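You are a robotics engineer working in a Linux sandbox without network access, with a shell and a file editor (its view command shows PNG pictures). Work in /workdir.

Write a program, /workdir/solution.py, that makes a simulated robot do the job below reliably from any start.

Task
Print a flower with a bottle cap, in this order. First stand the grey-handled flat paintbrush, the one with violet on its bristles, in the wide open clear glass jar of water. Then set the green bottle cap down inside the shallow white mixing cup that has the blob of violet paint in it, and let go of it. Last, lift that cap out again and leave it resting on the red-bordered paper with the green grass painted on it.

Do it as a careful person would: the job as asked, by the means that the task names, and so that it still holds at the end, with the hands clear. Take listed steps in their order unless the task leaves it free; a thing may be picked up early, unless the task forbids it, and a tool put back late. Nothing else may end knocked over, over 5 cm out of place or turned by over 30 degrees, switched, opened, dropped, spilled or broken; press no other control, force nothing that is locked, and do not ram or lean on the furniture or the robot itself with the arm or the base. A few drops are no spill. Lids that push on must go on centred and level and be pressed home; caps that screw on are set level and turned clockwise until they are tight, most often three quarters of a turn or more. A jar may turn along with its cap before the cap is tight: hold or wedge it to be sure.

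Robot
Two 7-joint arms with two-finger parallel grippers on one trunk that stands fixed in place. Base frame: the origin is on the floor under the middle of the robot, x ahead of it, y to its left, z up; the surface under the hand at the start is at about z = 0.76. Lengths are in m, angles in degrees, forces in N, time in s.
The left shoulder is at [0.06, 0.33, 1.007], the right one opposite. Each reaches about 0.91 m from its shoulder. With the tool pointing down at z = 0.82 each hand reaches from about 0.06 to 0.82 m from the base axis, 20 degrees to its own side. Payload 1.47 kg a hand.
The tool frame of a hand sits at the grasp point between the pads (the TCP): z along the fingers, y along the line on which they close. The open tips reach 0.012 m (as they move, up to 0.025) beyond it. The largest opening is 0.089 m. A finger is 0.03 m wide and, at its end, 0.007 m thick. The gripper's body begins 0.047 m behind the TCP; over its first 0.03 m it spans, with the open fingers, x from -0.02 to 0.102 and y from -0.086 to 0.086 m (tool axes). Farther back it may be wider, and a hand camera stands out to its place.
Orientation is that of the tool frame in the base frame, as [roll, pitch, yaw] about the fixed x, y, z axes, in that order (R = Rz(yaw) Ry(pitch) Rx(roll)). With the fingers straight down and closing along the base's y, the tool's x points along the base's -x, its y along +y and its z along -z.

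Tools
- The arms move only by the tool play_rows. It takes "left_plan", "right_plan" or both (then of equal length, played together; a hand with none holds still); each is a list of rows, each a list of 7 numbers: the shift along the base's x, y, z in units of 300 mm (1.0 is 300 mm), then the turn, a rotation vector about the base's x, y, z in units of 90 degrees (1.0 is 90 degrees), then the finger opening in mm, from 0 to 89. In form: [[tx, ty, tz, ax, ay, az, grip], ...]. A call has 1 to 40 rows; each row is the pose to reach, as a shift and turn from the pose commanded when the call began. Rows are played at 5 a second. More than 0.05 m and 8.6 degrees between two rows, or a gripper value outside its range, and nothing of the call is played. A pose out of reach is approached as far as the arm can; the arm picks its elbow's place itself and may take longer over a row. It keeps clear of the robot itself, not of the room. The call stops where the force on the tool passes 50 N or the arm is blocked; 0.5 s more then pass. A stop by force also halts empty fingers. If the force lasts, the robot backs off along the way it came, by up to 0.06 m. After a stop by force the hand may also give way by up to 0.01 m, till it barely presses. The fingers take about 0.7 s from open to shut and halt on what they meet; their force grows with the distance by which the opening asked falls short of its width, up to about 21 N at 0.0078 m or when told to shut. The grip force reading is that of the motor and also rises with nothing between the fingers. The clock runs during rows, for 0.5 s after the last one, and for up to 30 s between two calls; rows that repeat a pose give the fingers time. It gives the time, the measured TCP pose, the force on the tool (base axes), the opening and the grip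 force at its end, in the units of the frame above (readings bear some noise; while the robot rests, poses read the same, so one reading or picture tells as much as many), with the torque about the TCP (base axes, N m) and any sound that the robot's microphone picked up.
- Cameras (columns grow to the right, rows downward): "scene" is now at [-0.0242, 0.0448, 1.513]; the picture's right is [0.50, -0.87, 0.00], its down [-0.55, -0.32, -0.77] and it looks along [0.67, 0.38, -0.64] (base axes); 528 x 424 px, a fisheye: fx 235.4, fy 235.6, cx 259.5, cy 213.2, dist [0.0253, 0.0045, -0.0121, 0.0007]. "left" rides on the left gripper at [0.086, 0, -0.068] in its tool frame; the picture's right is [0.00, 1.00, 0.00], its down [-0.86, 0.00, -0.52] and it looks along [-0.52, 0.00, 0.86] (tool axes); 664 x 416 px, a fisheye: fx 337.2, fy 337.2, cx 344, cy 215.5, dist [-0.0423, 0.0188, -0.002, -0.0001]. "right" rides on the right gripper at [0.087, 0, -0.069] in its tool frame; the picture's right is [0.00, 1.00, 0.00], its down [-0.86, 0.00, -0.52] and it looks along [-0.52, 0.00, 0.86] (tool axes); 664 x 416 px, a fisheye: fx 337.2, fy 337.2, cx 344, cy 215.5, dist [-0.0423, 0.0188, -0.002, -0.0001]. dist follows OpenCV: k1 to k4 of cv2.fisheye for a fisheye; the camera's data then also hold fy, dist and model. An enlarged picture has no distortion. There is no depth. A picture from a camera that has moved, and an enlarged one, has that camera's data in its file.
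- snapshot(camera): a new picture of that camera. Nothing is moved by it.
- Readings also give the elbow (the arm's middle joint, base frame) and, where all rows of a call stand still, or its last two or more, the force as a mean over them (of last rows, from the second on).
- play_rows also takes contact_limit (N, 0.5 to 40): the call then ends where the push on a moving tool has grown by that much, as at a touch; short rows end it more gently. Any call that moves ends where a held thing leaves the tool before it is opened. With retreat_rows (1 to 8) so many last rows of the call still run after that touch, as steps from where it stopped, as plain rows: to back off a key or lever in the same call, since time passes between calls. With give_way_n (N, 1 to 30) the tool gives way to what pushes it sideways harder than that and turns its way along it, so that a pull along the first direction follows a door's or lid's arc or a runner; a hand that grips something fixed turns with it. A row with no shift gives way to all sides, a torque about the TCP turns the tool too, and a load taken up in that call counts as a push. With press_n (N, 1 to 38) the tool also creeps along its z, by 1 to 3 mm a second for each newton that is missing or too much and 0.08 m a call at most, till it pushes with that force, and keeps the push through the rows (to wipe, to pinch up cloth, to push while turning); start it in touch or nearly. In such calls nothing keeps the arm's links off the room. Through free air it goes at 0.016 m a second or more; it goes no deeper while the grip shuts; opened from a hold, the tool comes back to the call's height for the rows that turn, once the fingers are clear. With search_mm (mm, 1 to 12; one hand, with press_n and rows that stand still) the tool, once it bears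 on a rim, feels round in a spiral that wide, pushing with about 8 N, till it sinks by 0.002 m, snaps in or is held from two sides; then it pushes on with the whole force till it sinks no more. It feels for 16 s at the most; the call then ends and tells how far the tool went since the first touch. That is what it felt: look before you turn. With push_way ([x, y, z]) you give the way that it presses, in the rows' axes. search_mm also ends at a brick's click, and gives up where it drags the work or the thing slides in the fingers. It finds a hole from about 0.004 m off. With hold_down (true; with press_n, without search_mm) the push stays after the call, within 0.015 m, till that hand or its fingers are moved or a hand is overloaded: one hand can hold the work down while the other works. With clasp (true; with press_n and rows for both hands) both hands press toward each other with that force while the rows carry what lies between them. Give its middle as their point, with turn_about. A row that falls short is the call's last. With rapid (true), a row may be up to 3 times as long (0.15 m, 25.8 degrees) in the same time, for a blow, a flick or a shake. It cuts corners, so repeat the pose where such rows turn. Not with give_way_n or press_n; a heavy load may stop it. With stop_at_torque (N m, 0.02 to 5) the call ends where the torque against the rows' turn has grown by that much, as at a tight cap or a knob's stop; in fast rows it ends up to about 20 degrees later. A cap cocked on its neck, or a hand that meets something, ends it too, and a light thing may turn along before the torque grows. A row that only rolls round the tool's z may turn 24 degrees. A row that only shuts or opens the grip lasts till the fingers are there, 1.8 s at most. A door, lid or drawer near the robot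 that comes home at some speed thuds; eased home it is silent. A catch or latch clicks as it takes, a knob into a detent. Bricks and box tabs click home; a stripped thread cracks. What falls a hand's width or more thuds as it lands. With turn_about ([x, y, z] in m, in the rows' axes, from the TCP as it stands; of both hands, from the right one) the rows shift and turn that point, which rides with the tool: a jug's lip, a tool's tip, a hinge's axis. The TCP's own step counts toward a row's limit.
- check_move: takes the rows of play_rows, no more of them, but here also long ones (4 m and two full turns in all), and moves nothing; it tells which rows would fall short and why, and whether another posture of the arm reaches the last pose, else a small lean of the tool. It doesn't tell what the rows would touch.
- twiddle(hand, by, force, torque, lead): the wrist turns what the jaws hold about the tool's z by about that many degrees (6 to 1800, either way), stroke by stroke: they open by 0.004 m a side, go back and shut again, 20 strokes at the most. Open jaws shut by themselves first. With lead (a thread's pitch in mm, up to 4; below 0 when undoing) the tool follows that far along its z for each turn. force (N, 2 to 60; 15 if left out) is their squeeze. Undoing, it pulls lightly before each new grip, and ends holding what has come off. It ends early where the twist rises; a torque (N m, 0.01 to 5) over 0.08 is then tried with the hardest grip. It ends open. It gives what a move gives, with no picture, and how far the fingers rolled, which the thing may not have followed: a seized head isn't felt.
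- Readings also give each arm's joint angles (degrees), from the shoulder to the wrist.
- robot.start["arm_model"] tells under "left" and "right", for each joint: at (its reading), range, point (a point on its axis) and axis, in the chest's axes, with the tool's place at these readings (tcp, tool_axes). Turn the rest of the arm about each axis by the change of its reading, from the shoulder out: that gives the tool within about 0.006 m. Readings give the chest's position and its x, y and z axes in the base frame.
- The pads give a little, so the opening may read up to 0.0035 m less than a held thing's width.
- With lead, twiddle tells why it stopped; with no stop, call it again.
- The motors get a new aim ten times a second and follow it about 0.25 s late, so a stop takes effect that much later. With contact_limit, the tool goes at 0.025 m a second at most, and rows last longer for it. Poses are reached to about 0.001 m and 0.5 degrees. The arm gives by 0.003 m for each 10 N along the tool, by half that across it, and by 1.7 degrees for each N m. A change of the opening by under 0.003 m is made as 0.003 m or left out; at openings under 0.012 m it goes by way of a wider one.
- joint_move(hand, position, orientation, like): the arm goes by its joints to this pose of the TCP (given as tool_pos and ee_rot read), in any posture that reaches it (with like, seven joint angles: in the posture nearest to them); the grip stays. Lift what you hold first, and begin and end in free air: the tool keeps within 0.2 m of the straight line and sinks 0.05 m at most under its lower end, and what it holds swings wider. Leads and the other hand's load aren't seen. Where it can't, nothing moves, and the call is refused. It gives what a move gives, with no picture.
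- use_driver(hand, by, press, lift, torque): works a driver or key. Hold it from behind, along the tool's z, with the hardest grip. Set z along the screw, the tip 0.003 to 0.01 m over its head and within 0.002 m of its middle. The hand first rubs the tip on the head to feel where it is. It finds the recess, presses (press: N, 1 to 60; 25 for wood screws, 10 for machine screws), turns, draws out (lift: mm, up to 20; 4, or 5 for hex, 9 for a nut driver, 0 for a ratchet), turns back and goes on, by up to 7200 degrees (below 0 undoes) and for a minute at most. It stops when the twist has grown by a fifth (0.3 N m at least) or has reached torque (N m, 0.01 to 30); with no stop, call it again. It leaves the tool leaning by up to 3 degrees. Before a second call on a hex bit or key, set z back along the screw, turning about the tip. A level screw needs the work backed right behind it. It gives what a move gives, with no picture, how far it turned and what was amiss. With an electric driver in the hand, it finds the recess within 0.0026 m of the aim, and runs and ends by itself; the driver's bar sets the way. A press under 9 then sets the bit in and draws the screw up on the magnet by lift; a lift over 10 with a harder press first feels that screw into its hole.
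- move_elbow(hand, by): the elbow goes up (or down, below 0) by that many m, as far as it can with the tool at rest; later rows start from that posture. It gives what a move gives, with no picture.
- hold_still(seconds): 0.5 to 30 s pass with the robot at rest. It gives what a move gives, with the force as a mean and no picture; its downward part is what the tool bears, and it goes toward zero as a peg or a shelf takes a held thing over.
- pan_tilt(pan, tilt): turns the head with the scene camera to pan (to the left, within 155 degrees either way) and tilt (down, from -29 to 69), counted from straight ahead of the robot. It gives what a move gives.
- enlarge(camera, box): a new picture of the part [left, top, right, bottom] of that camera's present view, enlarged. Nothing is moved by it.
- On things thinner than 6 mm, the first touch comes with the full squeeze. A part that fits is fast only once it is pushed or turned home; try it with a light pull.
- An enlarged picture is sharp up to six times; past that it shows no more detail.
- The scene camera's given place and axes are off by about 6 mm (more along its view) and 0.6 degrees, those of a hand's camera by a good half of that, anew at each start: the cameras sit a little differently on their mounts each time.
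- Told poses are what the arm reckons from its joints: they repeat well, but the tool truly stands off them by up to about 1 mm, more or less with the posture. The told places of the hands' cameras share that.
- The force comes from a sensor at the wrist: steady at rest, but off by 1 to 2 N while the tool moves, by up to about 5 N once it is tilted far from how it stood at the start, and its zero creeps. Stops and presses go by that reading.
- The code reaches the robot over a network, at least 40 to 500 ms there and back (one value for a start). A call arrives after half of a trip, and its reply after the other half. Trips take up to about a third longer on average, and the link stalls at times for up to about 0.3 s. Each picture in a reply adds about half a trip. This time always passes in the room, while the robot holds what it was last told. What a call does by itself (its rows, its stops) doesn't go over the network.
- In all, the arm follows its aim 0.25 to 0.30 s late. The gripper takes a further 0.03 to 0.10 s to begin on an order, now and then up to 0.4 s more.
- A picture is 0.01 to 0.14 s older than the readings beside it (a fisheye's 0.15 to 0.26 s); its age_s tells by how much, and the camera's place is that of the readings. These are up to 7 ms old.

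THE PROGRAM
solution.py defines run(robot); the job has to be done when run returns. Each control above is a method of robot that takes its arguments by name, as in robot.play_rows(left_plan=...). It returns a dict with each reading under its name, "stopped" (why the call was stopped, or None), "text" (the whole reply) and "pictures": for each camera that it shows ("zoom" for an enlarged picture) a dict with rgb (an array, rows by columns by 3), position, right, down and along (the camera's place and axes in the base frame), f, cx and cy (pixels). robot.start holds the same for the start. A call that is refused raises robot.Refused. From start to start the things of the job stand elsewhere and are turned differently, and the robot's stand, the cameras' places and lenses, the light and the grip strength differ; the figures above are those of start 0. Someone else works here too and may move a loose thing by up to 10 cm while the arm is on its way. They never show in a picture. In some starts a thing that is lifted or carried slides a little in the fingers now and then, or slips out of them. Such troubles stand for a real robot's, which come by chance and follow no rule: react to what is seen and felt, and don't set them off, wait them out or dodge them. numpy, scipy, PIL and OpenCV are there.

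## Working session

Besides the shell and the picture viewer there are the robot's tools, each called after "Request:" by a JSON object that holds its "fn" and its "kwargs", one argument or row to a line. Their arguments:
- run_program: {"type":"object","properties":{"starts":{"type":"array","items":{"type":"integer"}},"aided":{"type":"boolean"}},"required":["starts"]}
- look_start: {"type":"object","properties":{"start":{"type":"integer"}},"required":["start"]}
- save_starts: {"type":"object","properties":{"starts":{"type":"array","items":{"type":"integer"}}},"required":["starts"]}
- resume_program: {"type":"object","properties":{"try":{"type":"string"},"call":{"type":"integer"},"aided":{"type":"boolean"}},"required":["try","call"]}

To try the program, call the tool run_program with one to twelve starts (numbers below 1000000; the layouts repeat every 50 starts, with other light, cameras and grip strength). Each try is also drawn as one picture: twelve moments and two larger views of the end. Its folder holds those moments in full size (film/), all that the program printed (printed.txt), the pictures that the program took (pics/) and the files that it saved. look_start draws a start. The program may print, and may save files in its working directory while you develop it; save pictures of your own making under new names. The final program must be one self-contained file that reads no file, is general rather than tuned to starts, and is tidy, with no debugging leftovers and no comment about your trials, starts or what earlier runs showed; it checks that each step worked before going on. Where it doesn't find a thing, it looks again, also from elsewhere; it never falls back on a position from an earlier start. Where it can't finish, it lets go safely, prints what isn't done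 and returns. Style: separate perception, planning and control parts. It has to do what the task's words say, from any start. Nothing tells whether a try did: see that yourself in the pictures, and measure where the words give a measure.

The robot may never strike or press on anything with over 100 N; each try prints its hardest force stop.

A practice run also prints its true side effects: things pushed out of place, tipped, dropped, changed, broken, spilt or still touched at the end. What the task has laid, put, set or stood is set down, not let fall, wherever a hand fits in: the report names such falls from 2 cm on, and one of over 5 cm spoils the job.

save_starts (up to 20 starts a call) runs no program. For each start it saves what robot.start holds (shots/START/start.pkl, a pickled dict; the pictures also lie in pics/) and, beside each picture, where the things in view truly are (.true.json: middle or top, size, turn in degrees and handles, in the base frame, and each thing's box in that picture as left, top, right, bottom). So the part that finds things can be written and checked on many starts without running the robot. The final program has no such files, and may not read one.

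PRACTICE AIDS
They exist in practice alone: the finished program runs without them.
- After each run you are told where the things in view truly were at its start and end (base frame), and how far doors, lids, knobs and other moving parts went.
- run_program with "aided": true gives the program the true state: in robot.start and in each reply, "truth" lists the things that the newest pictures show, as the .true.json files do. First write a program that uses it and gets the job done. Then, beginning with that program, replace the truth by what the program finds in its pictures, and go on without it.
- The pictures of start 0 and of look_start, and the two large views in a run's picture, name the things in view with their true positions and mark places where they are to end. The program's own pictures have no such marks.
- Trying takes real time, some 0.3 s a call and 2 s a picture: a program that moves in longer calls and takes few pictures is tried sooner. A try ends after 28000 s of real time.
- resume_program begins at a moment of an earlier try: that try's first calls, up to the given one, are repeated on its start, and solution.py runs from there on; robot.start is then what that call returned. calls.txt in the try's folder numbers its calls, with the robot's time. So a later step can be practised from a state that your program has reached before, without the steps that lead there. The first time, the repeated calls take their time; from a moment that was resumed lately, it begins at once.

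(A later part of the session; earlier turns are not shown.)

```bash
cd /workdir/dev && wc -l core.py && cat build.sh && sed -n 1,420p core.py
```

```text
1082 core.py
#!/bin/bash
cd /workdir; if [ "$1" = final ]; then cp dev/core.py solution.py; else cat dev/core.py dev/wrap.py > solution.py; fi; python3 -m py_compile solution.py && echo built $1
"""Prints a flower: stands the brush in the water jar, dips the bottle cap in the paint, sets it on the paper.

The right hand moves the brush while the left hand's camera watches the jar; then the left hand moves the cap.
Lengths are in metres, angles in degrees, places in the base frame.
"""
import itertools
from collections import namedtuple

import cv2
import numpy as np
from scipy import ndimage
from scipy.spatial.transform import Rotation as Rot

TABLE = 0.760
JAR_MOUTH, JAR_TOP, JAR_FLOOR = 0.0283, TABLE + 0.0875, TABLE + 0.008
CUP_RIM, CUP_TOP, CUP_FLOOR = 0.0425, TABLE + 0.0305, TABLE + 0.002
CAP_RADIUS, CAP_HEIGHT = 0.014, 0.013
BRUSH_LENGTH, BRUSH_PAINT, BRUSH_BRISTLES = 0.187, 0.171, 0.178  # from the butt: tip, edge and middle of the paint
PAPER_HALF = np.array([0.1025, 0.0715])  # half the length and width of the red border

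CAMERA = np.array([0.086, 0.0, -0.069])  # a hand camera's place, in tool axes
PAD = np.array([0.0, 0.0, 0.01])  # the middle of the shut pads, in tool axes
FINGER_TIP, FINGER_HALF = 0.025, 0.015  # reach of nearly shut fingers beyond the TCP; half their width
UP = np.array([0.0, 0.0, 1.0])

Brush = namedtuple("Brush", "butt way")
Paper = namedtuple("Paper", "middle heading")
Load = namedtuple("Load", "name tip place tool")  # a held thing, its far end in tool axes, the pose it was taken at


# ---------------------------------------------------------------- geometry

def unit(v):
    return v / np.linalg.norm(v, axis=-1, keepdims=True)


def level(degrees):
    a = np.radians(degrees)
    return np.stack([np.cos(a), np.sin(a), np.zeros_like(a)], -1)


def bearing(v):
    return np.degrees(np.arctan2(v[1], v[0]))


def apart(a, b):
    """Distance on the level."""
    return np.linalg.norm(np.asarray(a)[..., :2] - np.asarray(b)[..., :2], axis=-1)


def at_height(xy, z):
    xy = np.asarray(xy, float)[..., :2]
    return np.concatenate([xy, np.broadcast_to(z, xy.shape[:-1])[..., None]], -1)


def turned(points, heading):
    """Level offsets of points given as (along, across) a heading, or each of several headings."""
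    way = level(np.asarray(heading, float))[..., None, :]
    return points[:, :1] * way + points[:, 1:] * np.cross(UP, way)


def grid(*axes):
    return np.array(list(itertools.product(*axes)), float)


def disc(radius, step):
    """Level offsets that fill a circle."""
    offsets = at_height(grid(*[np.arange(-radius, radius + step / 2, step)] * 2), 0.0)
    return offsets[np.linalg.norm(offsets, axis=1) <= radius]


def ramp(value, low, high):
    return np.clip((value - low) / (high - low), 0, 1)


def climb(score, x, step, rounds, reach=2):
    """Maximises a vectorised score on ever finer grids around x."""
    offsets = grid(*[range(-reach, reach + 1)] * len(x))
    offsets = offsets[np.argsort(np.abs(offsets).sum(1), kind="stable")]
    step = np.array(step, float)
    for _ in range(rounds):
        trials = x + offsets * step
        values = score(trials)
        x, step = trials[np.argmax(values)], step * 0.6
    return x, values.max()


# ---------------------------------------------------------------- perception

class Picture:
    """A fisheye or enlarged picture with its camera's geometry."""

    def __init__(self, data, shift=0.0, gains=1.0):
        self.rgb = cv2.GaussianBlur(np.float32(data["rgb"] * gains), (0, 0), 0.7)
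        self.position = np.array(data["position"]) + shift
        self.axes = np.array([data["right"], data["down"], data["along"]])
        self.focal = np.array([data["f"], data.get("fy", data["f"])])
        self.centre = np.array([data["cx"], data["cy"]])
        self.dist = list(data["dist"]) if data.get("model") == "fisheye" else None

    def bend(self, angle):
        return angle * np.polyval(self.dist[::-1] + [1.0], angle * angle)

    def project(self, points):
        q = (points - self.position) @ self.axes.T
        if self.dist is None:
            scale = 1 / np.maximum(q[..., 2], 1e-3)
        else:
            r = np.hypot(q[..., 0], q[..., 1]) + 1e-9
            scale = self.bend(np.minimum(np.arctan2(r, q[..., 2]), 1.3)) / r
        return self.centre + self.focal * q[..., :2] * scale[..., None]

    def rays(self, pixels):
        xy = (np.asarray(pixels, float) - self.centre) / self.focal
        if self.dist is not None:
            r = np.linalg.norm(xy, axis=-1, keepdims=True) + 1e-9
            angles = np.linspace(0, 1.3, 200)
            xy = xy / r * np.tan(np.interp(r, self.bend(angles), angles))
        return unit(at_height(xy, 1.0) @ self.axes)

    def on_plane(self, pixels, point, normal=UP):
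        rays = self.rays(pixels)
        return self.position + rays * (((point - self.position) @ normal) / (rays @ normal))[..., None]

    def scale(self, point):
        """Pixels to the metre at a point."""
        return self.focal[0] / np.linalg.norm(point - self.position)

    def read(self, layer, pixels):
        flat = np.float32(pixels.reshape(-1, 2))
        padded = np.pad(flat, ((0, -len(flat) % 1024), (0, 0))).reshape(-1, 1024, 2)
        values = cv2.remap(layer, padded, None, cv2.INTER_LINEAR).reshape(-1, *layer.shape[2:])
        return values[:len(flat)].reshape(*pixels.shape[:-1], *layer.shape[2:])

    def sample(self, layer, points):
        return self.read(layer, self.project(points))

    def colours(self, points):
        return self.sample(self.rgb, points)


class TopView:
    """A picture redrawn on a level plane, as seen from above; rows run along x, columns along y."""

    def __init__(self, picture, centre, z, half, cell):
        self.picture, self.cell, self.z = picture, cell, z
        self.origin = np.array(centre[:2]) - half
        steps = np.arange(int(2 * half / cell) + 1)
        self.points = self.place(np.stack(np.meshgrid(steps, steps, indexing="ij"), -1))
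        self.pixels = picture.project(self.points)
        self.rgb = self.draw(picture.rgb)
        self.seen = self.draw(np.ones(picture.rgb.shape[:2], np.float32)) > 0.99

    def draw(self, layer):
        return self.picture.read(layer, self.pixels)

    def place(self, cells):
        return at_height(self.origin + np.asarray(cells) * self.cell, self.z)

    def moved(self, layer, by):
        """The layer as read at a level offset from each cell."""
        shift = np.array([[1, 0, -by[1] / self.cell], [0, 1, -by[0] / self.cell]])
        return cv2.warpAffine(layer, shift, layer.shape[::-1])

    def ring(self, layers, radius):
        """Mean round a circle of layers that belong to evenly spaced directions from its middle."""
        ways = level(np.arange(len(layers)) * 360 / len(layers))
        return sum(self.moved(layer * self.seen, way * radius) for layer, way in zip(layers, ways)) / len(ways)

    def stencil(self, layer, offsets):
        """Mean of a layer at these level offsets from each cell."""
        cells = np.round(offsets[:, :2] / self.cell).astype(int)
        reach = np.abs(cells).max()
        kernel = np.zeros((2 * reach + 1,) * 2, np.float32)
        np.add.at(kernel, tuple(cells.T + reach), 1 / len(cells))
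        return cv2.filter2D(np.float32(layer), -1, kernel, borderType=cv2.BORDER_CONSTANT)

    def peaks(self, layer, least):
        """Places of the local maxima over a least value, the highest first."""
        cells = np.argwhere((layer == ndimage.maximum_filter(layer, int(0.03 / self.cell))) & (layer > least))
        return list(self.place(cells[np.argsort(-layer[tuple(cells.T)])]))


def green(rgb):
    r, g, b = np.moveaxis(rgb, -1, 0)
    return ramp((g - np.maximum(1.2 * r, b)) / (g + 10), 0.05, 0.25)


def violet(rgb):
    r, g, b = np.moveaxis(rgb, -1, 0)
    return ramp((r + 2) / (g + 2), 0.8, 1.1) * ramp(b / (np.maximum(g, 0.8 * r) + 8), 1.3, 1.8)


def peach(rgb):
    r, g, b = np.moveaxis(rgb, -1, 0)
    return ramp(r / (g + 2), 1.03, 1.15) * ramp(r / (b + 2), 1.1, 1.3)


def red(rgb):
    r, g, b = np.moveaxis(rgb, -1, 0)
    return ramp((r - g) / (r + 20), 0.04, 0.14) * ramp(b / (g + 1), 0.8, 0.95) * ramp(r / (b + 1), 0.8, 0.95)


def blue(rgb):
    r, g, b = np.moveaxis(rgb, -1, 0)
    return ramp((np.minimum(g, b) - r) / (g + 10), 0.25, 0.45) * ramp(b / (g + 1), 0.8, 1.0)


def grey(rgb):
    r, g, b = np.moveaxis(rgb, -1, 0)
    return ramp(np.minimum(g, b) / (r + 1), 0.55, 0.7) * ramp(r / (np.maximum(g, b) + 1), 0.2, 0.45)


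def contrast(a, b):
    return 1 - np.exp(-np.maximum(np.abs(a - b).max(-1) - 5, 0) / 14)


def blobs(mask):
    """Middle pixel and area of each patch of a mask, the largest first."""
    _, _, stats, middles = cv2.connectedComponentsWithStats(np.uint8(mask))
    return sorted(zip(middles[1:], stats[1:, cv2.CC_STAT_AREA]), key=lambda blob: -blob[1])


def white_gains(picture):
    """Channel gains that take a camera's colour cast out of the pale things it sees."""
    low, high = picture.rgb.min(2), picture.rgb.max(2)
    pale = picture.rgb[(low > 0.72 * high) & (low > 80) & (high < 250)]
    return 1 / np.median(pale / pale[:, 1:2], 0) if len(pale) > 1000 else np.ones(3)


# Edges of an open finger as its camera sees them: two ends and the way out, from the pad's face, in tool axes.
FINGER_EDGES = [((0.0106, 0, 0.0097), (-0.0094, 0, 0.0097), (0, 0, 1)),
                ((-0.0138, 0, 0.0046), (-0.0138, 0, -0.0124), (-1, 0, 0)),
                ((0.0156, 0.003, 0.0095), (0.0156, 0.006, 0.0095), (0, 0, 1)),
                ((0.0156, 0.0073, 0.0076), (0.0156, 0.0073, 0.0006), (0, 1, 0))]


def camera_shift(picture, tcp, tool, opening):
    """How far a hand camera sits off its told place, in tool axes, from the outline of its own open fingers."""
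    points, along, outward = [], [], []
    for mirror, (a, b, out) in itertools.product(([1, 1, 1], [1, -1, 1]), FINGER_EDGES):
        points += list((np.linspace(a, b, 8) + [0, opening / 2, 0]) * mirror)
        along += [np.subtract(b, a) * mirror] * 8
        outward += [np.multiply(out, mirror)] * 8
    points = tcp + np.array(points) @ tool.T
    pixels = picture.project(points)
    normals = unit(picture.project(points + 0.01 * np.array(along) @ tool.T) - pixels)[:, ::-1] * [1, -1]
    out = picture.project(points + 1e-4 * np.array(outward) @ tool.T) - pixels
    normals *= np.sign((out * normals).sum(1, keepdims=True))
    shift = np.zeros(3)
    for width, step, rounds in ((3.0, 0.002, 3), (1.0, 0.0006, 5)):
        light = cv2.GaussianBlur(np.clip(picture.rgb.max(2), 50, 110), (0, 0), 0.8 * width)

        def edge(shifts):
            at = picture.project(points - (shifts @ tool.T)[:, None])
            return (picture.read(light, at + width * normals) - picture.read(light, at - width * normals)).mean(1)

        shift, score = climb(edge, shift, [step] * 3, rounds, reach=3)
    return shift if score > 18 else np.zeros(3)


def find_jar(picture, near, half=0.2, least=0.45):
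    """Middle of the glass jar's mouth, which shows as a thin dark ring; or None."""
    view = TopView(picture, near, JAR_TOP, half + JAR_MOUTH, 0.0007)
    light = np.log(view.rgb[..., 1:].mean(2) + 20)
    lines = [ramp(np.minimum(view.moved(light, step), view.moved(light, -step)) - light, 0, 0.08)
             for step in 0.002 * level(np.arange(0, 180, 7.5))]
    rims = [cv2.dilate(lines[k] - lines[k - 12], np.ones((2, 2))) for k in range(24)]
    score = view.ring(rims * 2, JAR_MOUTH)
    score -= cv2.GaussianBlur(score, (0, 0), 0.006 / view.cell)
    return next(iter(view.peaks(score, least)), None)


def find_cup(picture, near, half=0.2, paint=0.02):
    """Middle of the rim of the white cup whose floor shows at least this share of violet; or None."""
    view = TopView(picture, near, CUP_TOP, half + CUP_RIM, 0.001)
    ways = level(np.arange(0, 360, 7.5))
    light = np.log(picture.rgb[..., 0] + 30)
    flat, high = view.draw(light), view.rgb.max(2)
    unhidden, white = ramp(high, 50, 70), ramp(view.rgb.min(2) / (high + 1), 0.65, 0.8)  # the fingers are black
    steps = [np.abs(view.moved(flat, -step) - view.moved(flat, step)) for step in 0.0015 * ways]
    shown = [view.moved(unhidden, -step) * view.moved(unhidden, step) for step in 0.002 * ways]
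    edges = [ramp(steps[k] - 2 * steps[k - 12], 0.01, 0.1) * view.moved(white, -0.002 * way) * shown[k]
             for k, way in enumerate(ways)]
    score = view.ring(edges, CUP_RIM) / np.maximum(view.ring(shown, CUP_RIM), 0.6)
    floor = at_height(grid(*[np.linspace(-0.02, 0.02, 15)] * 2), CUP_FLOOR - CUP_TOP)

    def outline(places):
        rim = at_height(places, CUP_TOP)[:, None] + CUP_RIM * ways
        inside, outside = (picture.sample(light, rim + gap * ways) for gap in (-0.0008, 0.0008))
        return ramp(inside - outside, 0, 1).mean(1)

    for place in view.peaks(score, 0.5):
        if violet(picture.colours(place + floor)).mean() >= paint:
            return at_height(climb(outline, place[:2], [0.0005] * 2, 3)[0], CUP_TOP)
    return None


def find_cap(picture, near, half=0.5):
    """Middle of the top of the green cap, by the outline of a standing cylinder; or None."""
    layer = green(picture.rgb)
    ways = level(np.arange(0, 360, 10.0))
    top = TABLE + CAP_HEIGHT

    def outline(places):
        edge = at_height(places, top)[:, None] + CAP_RADIUS * ways
        edge[..., 2] -= CAP_HEIGHT * (((edge - picture.position) * ways).sum(-1) < 0)
        inside = 2 * picture.sample(layer, edge - 0.0012 * ways) + picture.sample(layer, edge - 0.006 * ways)
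        return (inside / 3 - picture.sample(layer, edge + 0.0012 * ways)).mean(1)

    fits = []
    for pixel, area in blobs(cv2.erode(layer, np.ones((3, 3))) > 0.5):
        place = picture.on_plane(pixel, (top - CAP_HEIGHT / 2) * UP)
        share = area / (np.pi * (CAP_RADIUS * picture.scale(place)) ** 2)
        if picture.rays(pixel)[2] < -0.3 and 0.25 < share < 3 and apart(place, near) < half:
            fits.append(climb(outline, place[:2], [0.002] * 2, 6))
    place, score = max(fits, key=lambda fit: fit[1], default=(None, 0))
    return at_height(place, top) if score > 0.5 else None


def find_paper(picture, near, half=0.25):
    """The sheet with a red border and green strokes on it; or None."""
    view = TopView(picture, near, TABLE, half + 0.1, 0.0025)
    border = cv2.dilate(view.draw(cv2.dilate(red(picture.rgb), np.ones((3, 3)))), np.ones((2, 2)))
    run = np.linspace(-1, 1, 60)
    outline = np.vstack([grid(run, [-1, 1]), grid([-1, 1], run)]) * PAPER_HALF
    best, paper = 0.3, None
    for heading in np.arange(0, 180, 2.0):
        score = view.stencil(border, turned(outline, heading))
        if score.max() > best:
            best, paper = score.max(), Paper(view.place(np.unravel_index(score.argmax(), score.shape)), heading)
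    if paper is None:
        return None
    sheet = picture.colours(paper.middle + turned(grid(run, run) * PAPER_HALF, paper.heading))
    return paper if green(sheet).mean() > 0.003 and blue(sheet).mean() < 0.2 else None


def bristle_seeds(picture, z):
    """Places on a level plane that may be the brush's paint, each with its distance beyond the paint's edge."""
    paint, spread = violet(picture.rgb), np.ones((9, 9))
    edges = blobs(cv2.dilate(peach(picture.rgb), spread) * cv2.dilate(paint, spread) > 0.3)
    seeds = [(picture.on_plane(pixel, z * UP), 0.0) for pixel, _ in edges[:12]]
    for pixel, area in blobs(paint > 0.2)[:20]:
        place = picture.on_plane(pixel, z * UP)
        if 2e-6 < area / picture.scale(place) ** 2 < 1e-4:
            seeds.append((place, 0.004))
    return seeds


def sight_brush(picture, z=TABLE + 0.02):
    """Where the brush's butt and the edge of its paint show on a level plane; or None."""
    back = np.arange(0.012, 0.150, 0.003)
    width = np.interp(BRUSH_PAINT - back, [0, 0.03, 0.06], [0.0015, 0.003, 0.0042])

    def colours(trials, along, across=0.0):
        offsets = turned(np.column_stack(np.broadcast_arrays(along, across)), trials[:, 2])
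        return picture.colours(at_height(trials, z)[:, None] + offsets)

    def likeness(trials):
        sides = [contrast(*(colours(trials, -back, sign * (width + gap)) for gap in (-0.0008, 0.0008)))
                 for sign in (-1, 1)]
        handle = (np.minimum(*sides) + sum(sides)) / 3 * grey(colours(trials, -back))
        painted = violet(colours(trials, np.array([0.001, 0.003, 0.006])))
        bare = colours(trials, np.array([-0.001, -0.003, -0.005]))
        return 0.7 * handle.mean(1) + 0.15 * (painted + (peach(bare) + grey(bare) * (1 - violet(bare))) / 2).mean(1)

    fits = []
    for place, beyond in bristle_seeds(picture, z):
        trials = grid(*(place[:2, None] + [-0.002, 0, 0.002]), np.arange(0, 360, 1.0))
        trials[:, :2] -= beyond * level(trials[:, 2])[:, :2]
        fits.append(climb(likeness, trials[np.argmax(likeness(trials))], [0.0007, 0.0007, 0.4], 6))
    fit, score = max(fits, key=lambda fit: fit[1], default=(None, 0))
    if score < 0.62:
        return None
    along = -np.arange(0.08, 0.26, 0.0005)
    middle, left, right = (colours(fit[None], along, across)[0] for across in (0, 0.006, -0.006))
    there = np.minimum(contrast(middle, left), contrast(middle, right)) * grey(middle)
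    paint = at_height(fit, z)
    return np.array([paint + along[np.argmax(np.cumsum(there - 0.5))] * level(fit[2]), paint])


def triangulate_brush(first, second, z):
    """The brush in space, from two pictures taken to either side of it; or None if they disagree."""
    sights = sight_brush(first, z), sight_brush(second, z)
    if sights[0] is None or sights[1] is None:
        return None
    ends = []
    for a, b in zip(*sights):
        across = np.cross(a - first.position, sights[0][1] - sights[0][0])
        end = second.on_plane(second.project(b), a, unit(across))
        if np.linalg.norm(np.cross(end - a, unit(a - first.position))) > 0.012:
            return None
        ends.append(at_height(end, max(end[2], TABLE + 0.002)))
    if abs(np.linalg.norm(ends[1] - ends[0]) - BRUSH_PAINT) > 0.015:
        return None
    way = unit(ends[1] - ends[0])
    return Brush((ends[0] + ends[1] - BRUSH_PAINT * way) / 2, way)


def change(picture, before):
    """How much each pixel differs from an earlier picture taken from the same place."""
    rows, columns = np.indices(picture.rgb.shape[:2])
    earlier = before.colours(before.position + picture.rays(np.stack([columns, rows], -1)))
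    return np.abs(picture.rgb - earlier).max(2)


def find_bristles(picture, before, expected, normal):
    """Middle of the paint on the held brush, which lies in the plane between the pads; or None."""
    r, g, b = np.moveaxis(picture.rgb, -1, 0)
    places = []
    for pixel, area in blobs((b > 1.7 * g + 5) & (r > 0.65 * g) & (change(picture, before) > 25)):
        place = picture.on_plane(pixel, expected, normal)
        if 1.5e-5 < area / picture.scale(place) ** 2 < 2.5e-4 and np.linalg.norm(place - expected) < 0.12:
            places.append(place)
    return min(places, key=lambda place: np.linalg.norm(place - expected), default=None)


def handle_in_jar(sights):
    """Whether the same grey handle rises out of the jar's mouth in two of these (picture, jar) pairs."""
    pairs = np.array(list(itertools.product(disc(0.032, 0.004), disc(0.027, 0.003))))
```

```bash
cd /workdir/dev && sed -n 420,760p core.py
```

```text
    pairs = np.array(list(itertools.product(disc(0.032, 0.004), disc(0.027, 0.003))))
    mouth, way = pairs[:, 1], unit(pairs[:, 1] - pairs[:, 0] + (JAR_TOP - JAR_FLOOR) * UP)
    handle = mouth[:, None] + way[:, None] * np.linspace(0, 0.07, 12)[:, None]
    scores = []
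    for picture, jar in sights:
        aside = 0.0065 * unit(np.cross(way, jar - picture.position))[:, None]
        middle, left, right = (picture.colours(jar + handle + k * aside) for k in (0, 1, -1))
        scores.append((np.minimum(contrast(middle, left), contrast(middle, right)) * grey(middle)).mean(1))
    return len(scores) > 1 and np.sort(scores, 0)[-2].max() > 0.74


def clutter(picture, centre, half=0.08):
    """Points round a place, and level with it, that show something other than the bare table or the green cap."""
    view = TopView(picture, centre, centre[2], half, 0.002)
    bare = np.maximum(blue(view.rgb), green(view.rgb)) > 0.3
    return view.points[ndimage.binary_opening(view.seen & ~bare, np.ones((3, 3)))]


def paint_pots(picture, centre, half=0.16):
    """Points round a place that show a patch of violet, such as the open paint pot."""
    view = TopView(picture, centre, TABLE + 0.025, half, 0.002)
    return view.points[ndimage.binary_opening(violet(view.rgb) > 0.5, np.ones((3, 3)))]


# ---------------------------------------------------------------- planning

class ArmModel:
    """Forward and inverse kinematics of one arm, for many poses at once."""
    REST = np.array([20.0, 10.0, 0.0, 100.0, 0.0, 60.0, 0.0])
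    STIFFNESS = np.array([0.1, 0.3, 1.0, 0.05, 0.5, 0.3, 0.15])

    def __init__(self, start, side):
        model = start["arm_model"][side]
        chest, axes = np.array(start["chest position"]), np.array(start["chest axes"])
        self.zero = np.array(model["at"])
        self.limits = np.array(model["range"], float) + [5, -5]
        self.limits[3, 0] = 28  # the arm is never stretched quite straight
        self.points = chest + np.array(model["point"]) @ axes
        self.axes = unit(np.array(model["axis"]) @ axes)
        self.tcp = chest + np.array(model["tcp"]) @ axes
        self.tool = (np.array(model["tool_axes"]) @ axes).T

    def azimuth(self, place):
        """Direction from the shoulder to a place."""
        return bearing(np.asarray(place)[:2] - self.points[0, :2])

    def forward(self, q):
        turn, shift = np.tile(np.eye(3), (len(q), 1, 1)), np.zeros((len(q), 3))
        points, axes = [], []
        for point, axis, angle in zip(self.points, self.axes, (q - self.zero).T):
            points.append(turn @ point + shift)
            axes.append(turn @ axis)
            turn = turn @ Rot.from_rotvec(np.radians(angle)[:, None] * axis).as_matrix()
            shift = points[-1] - turn @ point
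        return turn @ self.tcp + shift, turn @ self.tool, np.stack(points, 1), np.stack(axes, 1)

    def solve(self, places, tools, q, rounds=60):
        """Joint angles near the rest posture for each pose, and the error that remains."""
        low, high = self.limits.T
        for k in range(rounds):
            at, tool, points, axes = self.forward(q)
            error = np.hstack([(places - at) / 0.3, Rot.from_matrix(tools @ tool.transpose(0, 2, 1)).as_rotvec()])
            columns = np.concatenate([np.cross(axes, at[:, None] - points) / 0.3, axes], 2)
            jacobian = columns.transpose(0, 2, 1)
            inverse = columns @ np.linalg.inv(jacobian @ columns + 1e-3 * np.eye(6))
            over = np.maximum(q - high + 25, 0) + np.minimum(q - low - 25, 0)
            drift = -np.radians(self.STIFFNESS * (q - self.REST) + 3 * over)[..., None] * 0.15 * (k < rounds - 8)
            step = (drift + inverse @ (error[..., None] - jacobian @ drift))[..., 0]
            step *= 0.3 / np.maximum(0.3, np.abs(step).max(1, keepdims=True))
            q = np.clip(q + np.degrees(step), low, high)
        return q, np.linalg.norm(error, axis=1)

    def easiest(self, options, now):
        """Of options (place, tool, penalty), the one that the arm reaches at most ease, with its joint angles."""
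        places, tools, penalties = (np.array(column * 2) for column in zip(*options))
        seeds = np.repeat([self.REST + np.eye(7)[6] * roll for roll in (-110, 110)], len(options), 0)
        q, error = self.solve(places, tools, seeds)
        strain = (self.STIFFNESS * np.radians(q - self.REST) ** 2).sum(1) + 0.15 * (np.radians(q - now) ** 2).sum(1)
        elbow, wrist, roll = q[:, 3], q[:, 5].clip(-20, None), np.abs(q[:, 6])
        strain += np.exp((42 - elbow) / 6) + np.exp(-wrist / 12) + np.exp((roll - 155) / 8)
        best = np.argmin(penalties + strain + 3000 * np.maximum(error - 0.002, 0))
        return (places[best], tools[best], q[best]) if error[best] < 0.02 else None


def frame(heading, lean=0.0):
    """Tool axes with the fingers leaning from straight down toward a heading, the camera on the other side."""
    return Rot.from_euler("ZY", [heading, 180 - lean], degrees=True).as_matrix()


def search_spots(near):
    """Places to look at, from the likeliest one outward until the table in reach is covered."""
    spots = grid([0.5, 0.78], np.linspace(-0.46, 0.46, 5))
    return [at_height(spot, TABLE + 0.04) for spot in [near, *spots[np.argsort(apart(spots, near))]]]


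def view_options(target, azimuths, slants, distances):
    """Poses from which a hand camera sees a target clear of its fingers; the first values are the best."""
    options = []
    for (i, azimuth), (j, slant), (k, distance) in itertools.product(*map(enumerate, (azimuths, slants, distances))):
        camera = target - distance * frame(azimuth, slant)[:, 2]
        for roll in range(0, 360, 30):
            tool = frame(azimuth, slant) @ Rot.from_euler("ZY", [roll, 20], degrees=True).as_matrix()
            options.append((camera - tool @ CAMERA, tool, i + j + k + 20 * max(0, tool[2, 2] + 0.25)))
    return [option for option in options if option[0][2] > TABLE + 0.22]


def watch_options(jar, azimuth, clear_y):
    """Poses from which the left camera sees the jar from the side, out of the right hand's way."""
    options = view_options(jar, azimuth - np.array([70, 80, 60]), [52, 58, 46], np.arange(0.42, 0.95, 0.08))
    return [(place, tool, penalty / 2) for place, tool, penalty in options
            if place[1] > clear_y and place[2] > TABLE + 0.29]


def brush_grasp_options(brush, jar, things, lift):
    """Poses this far over a grip near the butt, best leaning toward the bristles so that they can later point down."""
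    heading, pitch = bearing(brush.way), np.degrees(np.arcsin(-brush.way[2]))
    tools = [(frame(heading - 180, -np.clip(slant - pitch, -10, 55)), (45 - slant) / 6) for slant in (45, 35, 25, 12)]
    tools += [(frame(heading, min(slant - pitch, 12)), 7 - slant / 8) for slant in (10, -5, -18)]
    options = []
    for (tool, penalty), grip in itertools.product(tools, (0.032, 0.048, 0.064)):
        point = brush.butt + grip * brush.way
        lowest = -FINGER_TIP * tool[2, 2] + FINGER_HALF * abs(tool[2, 0])
        place = point - 0.008 * tool[:, 2]
        place -= tool[:, 2] * max(0, TABLE - 0.003 + lowest - place[2]) / -tool[2, 2]
        along, across = np.abs((things - point) @ level(heading + np.array([0.0, 90.0])).T).T
        in_the_way = ramp(along, 0.026, 0.018) * ramp(across, 0.03, 0.022) * (across > 0.01)
        body = place + grid([-0.02, 0.04, 0.1], [-0.06, 0, 0.06], [-0.05, -0.11]) @ tool.T
        at_the_jar = ramp(apart(body, jar), 0.07, 0.04) * (body[:, 2] < JAR_TOP + 0.02)
        options.append((place + lift, tool, penalty + 150 * grip + 0.1 * in_the_way.sum() + 20 * at_the_jar.max()))
    return options


def jar_entry(jar, way):
    """Where a brush that comes in along a direction meets the jar's floor, clear of mouth and wall."""
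    return jar + (way / -way[2]) * (JAR_TOP - JAR_FLOOR) - at_height(way, 0) / -way[2] * 0.036


def insertion_options(jar, azimuth, held):
    """Hand poses with the held brush about upright and its tip just inside the jar's mouth."""
    options = []
    for turn, lean in grid([-22, -14, -30], np.arange(20, 92, 4)):
        tool = frame(azimuth + turn, lean) if held.way[0] > 0 else frame(azimuth - turn + 180, -lean)
        way = tool @ held.way
        tilt = np.degrees(np.arctan2(np.hypot(*way[:2]), -way[2]))
        if tilt < 25:
            place = jar_entry(jar, way) - 0.07 * way - tool @ (held.butt + BRUSH_LENGTH * held.way)
            options.append((place, tool, (tilt / 12) ** 2))
    return options


def upright_options(place, azimuth, jar, things=(), across=None):
    """Poses with the fingers straight down over a place, turned to keep clear of the jar and of other things."""
    options = []
    for turn in np.arange(-90, 91, 10):
        tool = frame(azimuth + 180 + turn)
        penalty = (turn / 60) ** 2
        outline = place + np.array([[0.1, 0, 0], [0, 0.06, 0], [0, -0.06, 0]]) @ tool.T
        penalty += 20 * ramp(apart(outline, jar), 0.12, 0.05).max()
        if len(things):
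            x, y = np.abs((things - place) @ tool[:, :2]).T
            penalty += 0.1 * (ramp(x, 0.028, 0.018) * ramp(y, 0.06, 0.03)).sum()
        if across is not None:
            penalty += (abs(across @ tool[:, 1]) / 0.0012) ** 2
        options.append((place, tool, penalty))
    return options


def paper_margin(paper, places):
    """How far inside the paper's border places lie."""
    axes = level(paper.heading + np.array([0.0, 90.0]))
    return (PAPER_HALF - np.abs((places - paper.middle) @ axes.T)).min(-1)


def paper_room(paper, places, pots, vessels):
    """How well places on the paper suit the cap and the fingers round it; 1 is ample."""
    room = np.minimum(paper_margin(paper, places) / 0.04, (apart(places[:, None], vessels).min(1) - CUP_RIM) / 0.06)
    return np.minimum(room, apart(places[:, None], pots).min(1) / 0.06) if len(pots) else room


def paper_spot(paper, pots, vessels):
    places = paper.middle + turned(grid(*[np.linspace(-1, 1, 41)] * 2) * PAPER_HALF, paper.heading)
    return places[np.argmax(paper_room(paper, places, pots, vessels))]


# ---------------------------------------------------------------- control

class Setback(Exception):
    """Something went otherwise than planned; the step can be tried afresh."""


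class OutOfReach(Setback):
    """No posture of the arm fits the plan; nothing has moved."""


def expect(condition, trouble):
    if not condition:
        raise Setback(trouble)


class Hand:
    """One arm with its gripper and camera."""
    WIDE = 89.0

    def __init__(self, robot, side):
        self.robot, self.side = robot, side
        self.readings = robot.start
        self.model = ArmModel(robot.start, side)
        self.outward = np.sign(self.model.points[0, 1])
        self.grip = self.WIDE
        self.load = None
        self.other = None
        self.first_pose = self.pose()
        self.first_picture = Picture(robot.start["pictures"][side])
        self.gains = white_gains(self.first_picture)
        self.shift = camera_shift(self.first_picture, *self.first_pose, self.reading("opening"))

    def reading(self, name):
        return self.readings[f"{self.side}_{name}"]

    def pose(self):
        tool = Rot.from_euler("xyz", self.reading("ee_rot"), degrees=True).as_matrix()
        return np.array(self.reading("tool_pos")), tool

    def look(self):
        return self._picture(self.robot.snapshot(camera=self.side)["pictures"][self.side])

    def zoom(self, target, radius):
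        (tcp, tool), (first_tcp, first_tool) = self.pose(), self.first_pose
        target = first_tcp + first_tool @ tool.T @ (target - tcp)
        pixel, size = self.first_picture.project(target), radius * self.first_picture.scale(target)
        limit = np.array(self.first_picture.rgb.shape[1::-1])
        box = [*np.clip(pixel - size, 0, limit - 40), *np.clip(pixel + size, 40, limit)]
        return self._picture(self.robot.enlarge(camera=self.side, box=[int(v) for v in box])["pictures"]["zoom"])

    def _picture(self, data):
        return Picture(data, self.pose()[1] @ self.shift, self.gains)

    def room(self, places):
        """How near places come to the other hand."""
        return np.linalg.norm(places - self.other.pose()[0], axis=-1).min()

    def choose(self, options):
        choice = self.model.easiest(options, np.array(self.reading("joint angles"))) if options else None
        if choice is None:
            raise OutOfReach(f"the {self.side} hand can't reach the place")
        return choice

    def _play(self, place, tool, step, **limits):
        tcp, now = self.pose()
        shift = place - tcp
        turn = np.zeros(3) if tool is None else Rot.from_matrix(tool @ now.T).as_rotvec(degrees=True)
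        count = int(np.clip(np.ceil(max(np.linalg.norm(shift) / step, np.linalg.norm(turn) / 7.5)), 1, 39))
        rows = [[*map(float, shift * k / count / 0.3), *map(float, turn * k / count / 90), self.grip]
                for k in [*range(1, count + 1), count]]
        self.readings = self.robot.play_rows(**{f"{self.side}_plan": rows}, **limits)
        self._check_load()
        return self.readings["stopped"]

    def _check_load(self):
        if self.load and self.reading("opening") < 0.002:
            name, self.load = self.load.name, None
            raise Setback(f"the {name} has slipped out of the fingers")

    def move(self, place, tool=None, step=0.025):
        """A straight move through free air."""
        self._play(place, tool, step)
        expect(np.linalg.norm(self.pose()[0] - place) < 0.01, f"the {self.side} hand fell short of its aim")

    def feel(self, place, force=3.0):
        """A slow straight move that ends at a touch; tells whether there was one."""
        return bool(self._play(place, None, 0.004, contact_limit=force))

    def cruise_height(self, tool):
        """Height of the TCP at which the hand and its load pass over everything on the table."""
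        hang = -(tool @ self.load.tip)[2] if self.load else 0.0
        return TABLE + max(0.22, 0.15 + hang)

    def rise(self, height=None):
        tcp, tool = self.pose()
        height = height or self.cruise_height(tool)
        if tcp[2] < height - 0.01:
            self._play(at_height(tcp, height), None, 0.02)

    def travel(self, place, tool, posture):
        """A move by the joints, high over the table, that ends with a straight way down."""
        self.rise()
        above = at_height(place, max(place[2], self.cruise_height(tool)))
        try:
            self.readings = self.robot.joint_move(
                hand=self.side, position=above.tolist(), like=posture.tolist(),
                orientation=Rot.from_matrix(tool).as_euler("xyz", degrees=True).tolist())
            self._check_load()
        except self.robot.Refused:
            expect(self.room(np.linspace(self.pose()[0], above, 20)) > 0.18, "the other hand is in the way")
            expect(not self._play(above, tool, 0.025), f"the {self.side} hand was stopped on its way")
        if np.linalg.norm(self.pose()[0] - place) > 0.002:
            self.move(place, tool)

    def fingers(self, opening):
        """Sets the opening, in mm, and waits for it."""
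        self.grip, self.load = float(opening), None
        self.readings = self.robot.play_rows(**{f"{self.side}_plan": [[0.0] * 6 + [self.grip]] * 3})

    def take(self, name, least, most, tip):
        """Shuts the fingers on a thing of a width between two values; opens them again on anything else."""
        opening = self.grip
        self.fingers(0)
        if not least < self.reading("opening") < most:
            self.fingers(opening)
            raise Setback(f"the fingers did not close on the {name}")
        tcp, tool = self.pose()
        self.load = Load(name, tool.T @ (tip - tcp), tcp, tool)

    def park(self):
        place = np.array([0.36, 0.42 * self.outward, TABLE + 0.32])
        if np.linalg.norm(self.pose()[0] - place) > 0.01:
            self.travel(*self.choose([(place, frame(heading), 0) for heading in range(0, 360, 30)]))

    def put_back(self):
        """Sets down what the hand holds where it was taken from."""
        if self.load:
            place, tool = self.load.place, self.load.tool
            self.travel(*self.choose([(place + 0.08 * UP, tool, 0)]))
            self.feel(place - 0.003 * UP)
            self.fingers(1000 * self.reading("opening") + 6)


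class Job:
    """The three steps. Each one looks before it acts, checks its outcome and raises Setback if that is amiss."""
    HOVER = TABLE + 0.11
    CAP_GRIP = FINGER_TIP + 0.0035  # height of the TCP over the surface on which the gripped cap stands

    def __init__(self, robot):
        self.robot = robot
        self.left, self.right = Hand(robot, "left"), Hand(robot, "right")
        self.left.other, self.right.other = self.right, self.left
        self.places = {}  # where each thing was seen last
        self.held_brush = None  # the brush in the right tool's axes
        self.watch = self.watch_shift = None  # the left camera's first picture of the jar, and its correction

    def search(self, hand, name, find):
```

```bash
cd /workdir/dev && sed -n 760,1082p core.py
```

```text
    def search(self, hand, name, find):
        """Looks over the table, spot by spot and then again from another side, until find gives a result."""
        if not hand.load and hand.grip < hand.WIDE:
            hand.rise()
            hand.fingers(hand.WIDE)
        first = self.places.get(name, (0.66, 0.1 * hand.outward))
        for turn, spot in itertools.product((0, -50), search_spots(first)):
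            azimuths = hand.model.azimuth(spot) + turn + np.array([0, -20, 20])
            views = view_options(spot, azimuths, [20, 32], [0.42, 0.5])
            try:
                hand.travel(*hand.choose([view for view in views if hand.room(view[0]) > 0.28]))
                found = find(spot)
            except OutOfReach:
                continue
            if found is not None:
                return found
        raise Setback(f"the {name} is nowhere to be seen")

    # ---- the brush

    def stand_brush(self):
        hand = self.right
        self.left.park()
        self.locate_jar()
        if hand.load:
            hand.park()
        elif self.held_brush and self.brush_stands():
            return
        else:
            self.take_brush(*self.locate_brush())
        self.post_watcher()
        self.hover_over_jar()
        self.lower_brush()
        self.left.park()
        expect(self.brush_stands(), "the brush is not seen in the jar")

    def view_jar(self, jar, turn=0, slants=(22, 32, 42)):
        """A close picture of the jar by the right camera, past a held brush, and where the jar is in it."""
        hand = self.right
        azimuths = hand.model.azimuth(jar) + turn + np.array([0, -15, 15])
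        distances, aside = ([0.38, 0.44], 0.08) if hand.load else ([0.3, 0.36], 0.0)
        views = view_options(jar, azimuths, slants, distances)
        hand.travel(*hand.choose([(place + aside * tool[:, 1], tool, penalty) for place, tool, penalty in views]))
        picture = hand.zoom(jar, 0.14)
        return picture, find_jar(picture, jar, 0.13)

    def locate_jar(self):
        def confirmed(spot):
            jar = find_jar(self.right.zoom(spot, 0.23), spot, 0.25, least=0.4)
            return None if jar is None else self.view_jar(jar)[1]

        self.places["jar"] = self.search(self.right, "jar", confirmed)

    def brush_stands(self):
        """Whether the brush is seen in the jar from two sides."""
        sights = []
        for turn in (-10, 40, -45):
            picture, jar = self.view_jar(self.places["jar"], turn, (35, 28, 42))
            if jar is not None:
                sights.append((picture, jar))
            if handle_in_jar(sights):
                return True
        return False

    def locate_brush(self):
        """The lying brush, from two pictures taken to either side of it, and the things round it."""
        hand = self.right

        def confirmed(spot):
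            sight = sight_brush(hand.zoom(spot, 0.22))
            if sight is None:
                return None
            way = unit(sight[1] - sight[0])
            middle = self.places["brush"] = sight[1] - way * BRUSH_PAINT / 2
            azimuth, across = hand.model.azimuth(middle), np.cross(UP, way)
            outward = np.copysign(0.06, across @ level(azimuth)) * across
            views = view_options(middle + outward, azimuth + np.array([0, -25, 25]), [14, 24, 34], [0.33, 0.38])
            hand.travel(*hand.choose([view for view in views if hand.room(view[0]) > 0.28]))
            first = hand.zoom(middle, 0.14)
            hand.move(hand.pose()[0] - 2 * outward)
            brush = triangulate_brush(first, hand.zoom(middle, 0.14), middle[2])
            return brush and (brush, clutter(first, brush.butt + 0.05 * brush.way))

        return self.search(hand, "brush", confirmed)

    def take_brush(self, brush, things):
        hand, lift = self.right, 0.1 * UP
        above, tool, posture = hand.choose(brush_grasp_options(brush, self.places["jar"], things, lift))
        place, hand.grip = above - lift, 30.0
        hand.travel(above, tool, posture)
        paint = brush.butt + BRUSH_PAINT * brush.way
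        sight = sight_brush(hand.look(), paint[2])
        expect(sight is None or apart(sight[1], paint) < 0.015, "the brush is not where it was")
        hand.feel(place)
        expect(hand.pose()[0][2] < place[2] + 0.008, "a finger met something beside the brush")
        hand.take("brush", 0.003, 0.011, brush.butt + BRUSH_LENGTH * brush.way)
        tcp, tool = hand.pose()
        flat = np.array([1, 0, 1])
        self.held_brush = Brush(tool.T @ (brush.butt - tcp) * flat, unit(tool.T @ brush.way * flat))
        hand.move(tcp + 0.05 * UP, step=0.012)

    def brush_in_hand(self):
        """The tip of the held brush and the way it points."""
        tcp, tool = self.right.pose()
        return tcp + tool @ (self.held_brush.butt + BRUSH_LENGTH * self.held_brush.way), tool @ self.held_brush.way

    def post_watcher(self):
        """Puts the left camera where it sees the jar from the side, and brings it into line with the right one."""
        jar = self.places["jar"]
        if max(self.right.pose()[0][1], self.brush_in_hand()[0][1]) > 0.1:
            self.right.park()
        clear_y = max(self.right.pose()[0][1] + 0.22, self.brush_in_hand()[0][1] + 0.08, jar[1] + 0.2)
        self.left.travel(*self.left.choose(watch_options(jar, self.right.model.azimuth(jar), clear_y)))
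        self.watch = self.left.zoom(jar + 0.02 * UP, 0.19)
        seen = find_jar(self.watch, jar, 0.02, least=0.3)
        expect(seen is not None, "the jar is not where it was")
        ray = unit(seen - self.watch.position)
        self.watch_shift = (jar - seen) - ((jar - seen) @ ray) * ray

    def watch_jar(self):
        """A picture of the jar by the left camera, and where the jar is in it."""
        known = self.places["jar"]
        picture = self.left.zoom(known + 0.02 * UP, 0.16)
        picture.position += self.watch_shift
        jar = find_jar(picture, known, 0.008, least=0.3)
        return picture, find_jar(picture, known, 0.14, least=0.4) if jar is None else jar

    def check_brush_and_jar(self):
        """Looks where the jar stands and how the brush sits in the fingers, and notes both."""
        picture, jar = self.watch_jar()
        expect(jar is not None, "the jar is not seen")
        self.places["jar"] = jar
        (tcp, tool), (butt, way) = self.right.pose(), self.held_brush
        paint = find_bristles(picture, self.watch, tcp + tool @ (butt + BRUSH_BRISTLES * way), tool[:, 1])
        expect(paint is not None, "the bristles are not seen")
        paint, pinch = tool.T @ (paint - tcp), butt + way * ((PAD - butt) @ way)
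        way = unit(paint - pinch)
        self.held_brush = Brush(paint - BRUSH_BRISTLES * way, way)

    def hover_over_jar(self):
        """Brings the tip to just over the jar's mouth, pointing into it."""
        hand = self.right
        for _ in range(4):
            jar = self.places["jar"]
            place, tool, posture = hand.choose(insertion_options(jar, hand.model.azimuth(jar), self.held_brush))
            hand.travel(place - 0.09 * tool @ self.held_brush.way, tool, posture)
            self.check_brush_and_jar()
            if apart(jar, self.places["jar"]) > 0.015:
                continue
            tip, way = self.brush_in_hand()
            hand.move(hand.pose()[0] + jar_entry(self.places["jar"], way) - 0.16 * way - tip)
            hand.feel(hand.pose()[0] + 0.055 * way)
            self.check_brush_and_jar()
            tip, way = self.brush_in_hand()
            if np.linalg.norm(np.cross(jar_entry(self.places["jar"], way) - tip, way)) < 0.008:
                return
        raise Setback("the tip does not come to rest over the jar")

    def lower_brush(self):
        hand, jar = self.right, self.places["jar"]
        tip, way = self.brush_in_hand()
        touched = hand.feel(hand.pose()[0] + jar_entry(jar, way) + 0.02 * way - tip)
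        expect(touched and self.brush_in_hand()[0][2] < JAR_FLOOR + 0.02, "the tip did not meet the jar's floor")
        seen = self.watch_jar()[1]
        expect(seen is None or apart(seen, jar) < 0.02, "the jar is not round the brush")
        hand.fingers(25)
        tcp, tool = hand.pose()
        hand.move(tcp - 0.06 * tool[:, 2] + 0.04 * UP, step=0.015)

    # ---- the cap

    def dip_cap(self):
        hand = self.left
        self.right.park()
        if "cup" not in self.places:
            self.places["cup"] = self.search(hand, "cup", lambda spot: find_cup(hand.zoom(spot, 0.22), spot))
        if not hand.load:
            self.places["cap"] = self.search(hand, "cap", lambda spot: find_cap(hand.look(), spot))
            self.take_cap()
        cup = self.hover_over("cup", find_cup)
        self.lower_cap(cup, CUP_FLOOR, CUP_TOP + 0.012, "the cap did not meet the cup's floor")
        expect(find_cup(hand.look(), cup, 0.008, paint=0) is not None, "the cup is not round the cap")
        self.let_go_of_cap(33)
        picture = hand.look()
        cap, cup = find_cap(picture, cup, 0.1), find_cup(picture, cup, 0.1, paint=0)
        expect(cap is not None and cup is not None and apart(cap, cup) < 0.02, "the cap is not seen in the cup")

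    def print_cap(self):
        hand = self.left
        if not hand.load:
            self.take_cap()
        spot = self.hover_over_paper()
        self.lower_cap(spot, TABLE, TABLE + 0.04, "the cap did not meet the paper")
        self.let_go_of_cap(42)
        hand.rise(self.HOVER + 0.04)
        picture = hand.look()
        cap, paper = find_cap(picture, spot, 0.1), find_paper(picture, spot)
        expect(cap is not None and paper and paper_margin(paper, cap) > CAP_RADIUS, "the cap is not seen on the paper")

    def go_over(self, place, **turning):
        """Brings the left hand over a place with its fingers straight down."""
        hand, jar = self.left, self.places["jar"]
        tcp, tool = hand.pose()
        choice = hand.choose(upright_options(at_height(place, self.HOVER), hand.model.azimuth(place), jar, **turning))
        clear_of_jar = apart(np.linspace(tcp, choice[0], 20), jar).min() > 0.14 or apart(tcp, place) < 0.03
        if tcp[2] < self.HOVER + 0.05 and tool[2, 2] < -0.95 and clear_of_jar:
            hand.rise(self.HOVER)
            hand.move(*choice[:2])
        else:
            hand.travel(*choice)

    def hover_over(self, name, find):
        """Brings the left hand over a thing and follows it until it is seen to stay under the hand."""
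        hand = self.left
        for _ in range(5):
            aim = self.places[name]
            self.go_over(aim)
            seen = find(hand.look(), aim, 0.15)
            if seen is None:
                seen = self.search(hand, name, lambda spot: find(hand.look(), spot))
            self.places[name] = seen
            if apart(seen, aim) < 0.008 and hand.pose()[0][2] < self.HOVER + 0.01:
                return seen
        raise Setback(f"the {name} does not stay in place")

    def hover_over_paper(self):
        """Brings the left hand over a clear place well inside the paper's border."""
        hand = self.left
        hand.rise(self.HOVER)
        paper = find_paper(hand.look(), hand.pose()[0])
        paper = paper or self.search(hand, "paper", lambda spot: find_paper(hand.zoom(spot, 0.22), spot))
        vessels = np.array([self.places["cup"], self.places["jar"]])
        spot = paper.middle
        for _ in range(5):
            self.go_over(spot)
            picture = hand.look()
            paper, pots = find_paper(picture, spot), paint_pots(picture, spot)
            expect(paper, "the paper is not where it was")
            best = paper_spot(paper, pots, vessels)
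            here, there = paper_room(paper, np.array([spot, best]), pots, vessels)
            if here > 0.8 * there > 0.4:
                return spot
            spot = best
        raise Setback("there is no clear place on the paper")

    def take_cap(self):
        """Grips the cap by its wall, on the table or in the cup, with the fingers turned to where there is room."""
        hand = self.left
        hand.rise(self.HOVER)
        hand.grip = hand.WIDE
        cap = self.hover_over("cap", find_cap)
        picture = hand.look()
        cup = find_cup(picture, cap, 0.025, paint=0)
        if cup is None:
            self.go_over(cap, things=clutter(picture, cap))
            place, floor, opening = cap, TABLE, 42.0
        else:
            self.go_over(cap, across=cup - cap)
            tool = hand.pose()[1]
            x, y, _ = (cup - cap) @ tool
            place, floor, opening = cap + tool @ [np.clip(x, -0.009, 0.009), y / 2, 0], CUP_FLOOR, 33.0
        seen = find_cap(hand.look(), cap, 0.15)
        expect(seen is not None and apart(seen, cap) < 0.006, "the cap is not where it was")
        hand.grip = opening
        self.reach_round_cap(at_height(place + seen - cap, floor + self.CAP_GRIP))
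        hand.take("cap", 0.023, 0.031, at_height(seen, floor))
        hand.move(hand.pose()[0] + 0.04 * UP, step=0.01)

    def reach_round_cap(self, place):
        """Feels down to a place; where a finger lands on something, tries again a little to either side."""
        hand = self.left
        for aside in (0, 0.002, -0.002):
            aim = place + aside * hand.pose()[1][:, 1]
            hand.move(aim + 0.045 * UP)
            hand.feel(aim)
            if hand.pose()[0][2] < aim[2] + 0.004:
                return
        raise Setback("a finger met something beside the cap")

    def lower_cap(self, place, floor, clear, trouble):
        """Lowers the cap, slowly from the height clear on, until it meets a floor."""
        hand = self.left
        hand.move(at_height(place, clear + self.CAP_GRIP))
        touched = hand.feel(at_height(place, floor + self.CAP_GRIP - 0.008), 2.5)
        expect(touched and hand.pose()[0][2] < floor + self.CAP_GRIP + 0.012, trouble)

    def let_go_of_cap(self, opening):
        hand = self.left
        self.places["cap"] = hand.pose()[0]
        hand.fingers(opening)
        hand.move(at_height(self.places["cap"], self.HOVER), step=0.012)

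    # ---- the whole

    def attempt(self, step, tries=6):
        """Tries a step until it works; half way through, what the hands hold is set down to be gripped anew."""
        for count in range(tries):
            try:
                if count == 3:
                    self.right.put_back()
                    self.left.put_back()
                step()
                return True
            except (Setback, self.robot.Refused) as setback:
                print(f"Setback: {setback}.")
        return False

    def finish(self):
        for hand in (self.right, self.left):
            self.attempt(hand.put_back, 2)
            self.attempt(hand.park, 2)


def run(robot):
    job = Job(robot)
    steps = [("stand the brush in the water jar", job.stand_brush),
             ("set the cap down in the mixing cup", job.dip_cap),
             ("leave the cap on the grass paper", job.print_cap)]
    while steps and job.attempt(steps[0][1]):
        print("Done:", steps.pop(0)[0])
    job.finish()
    for name, _ in steps:
        print("Not done:", name)
```

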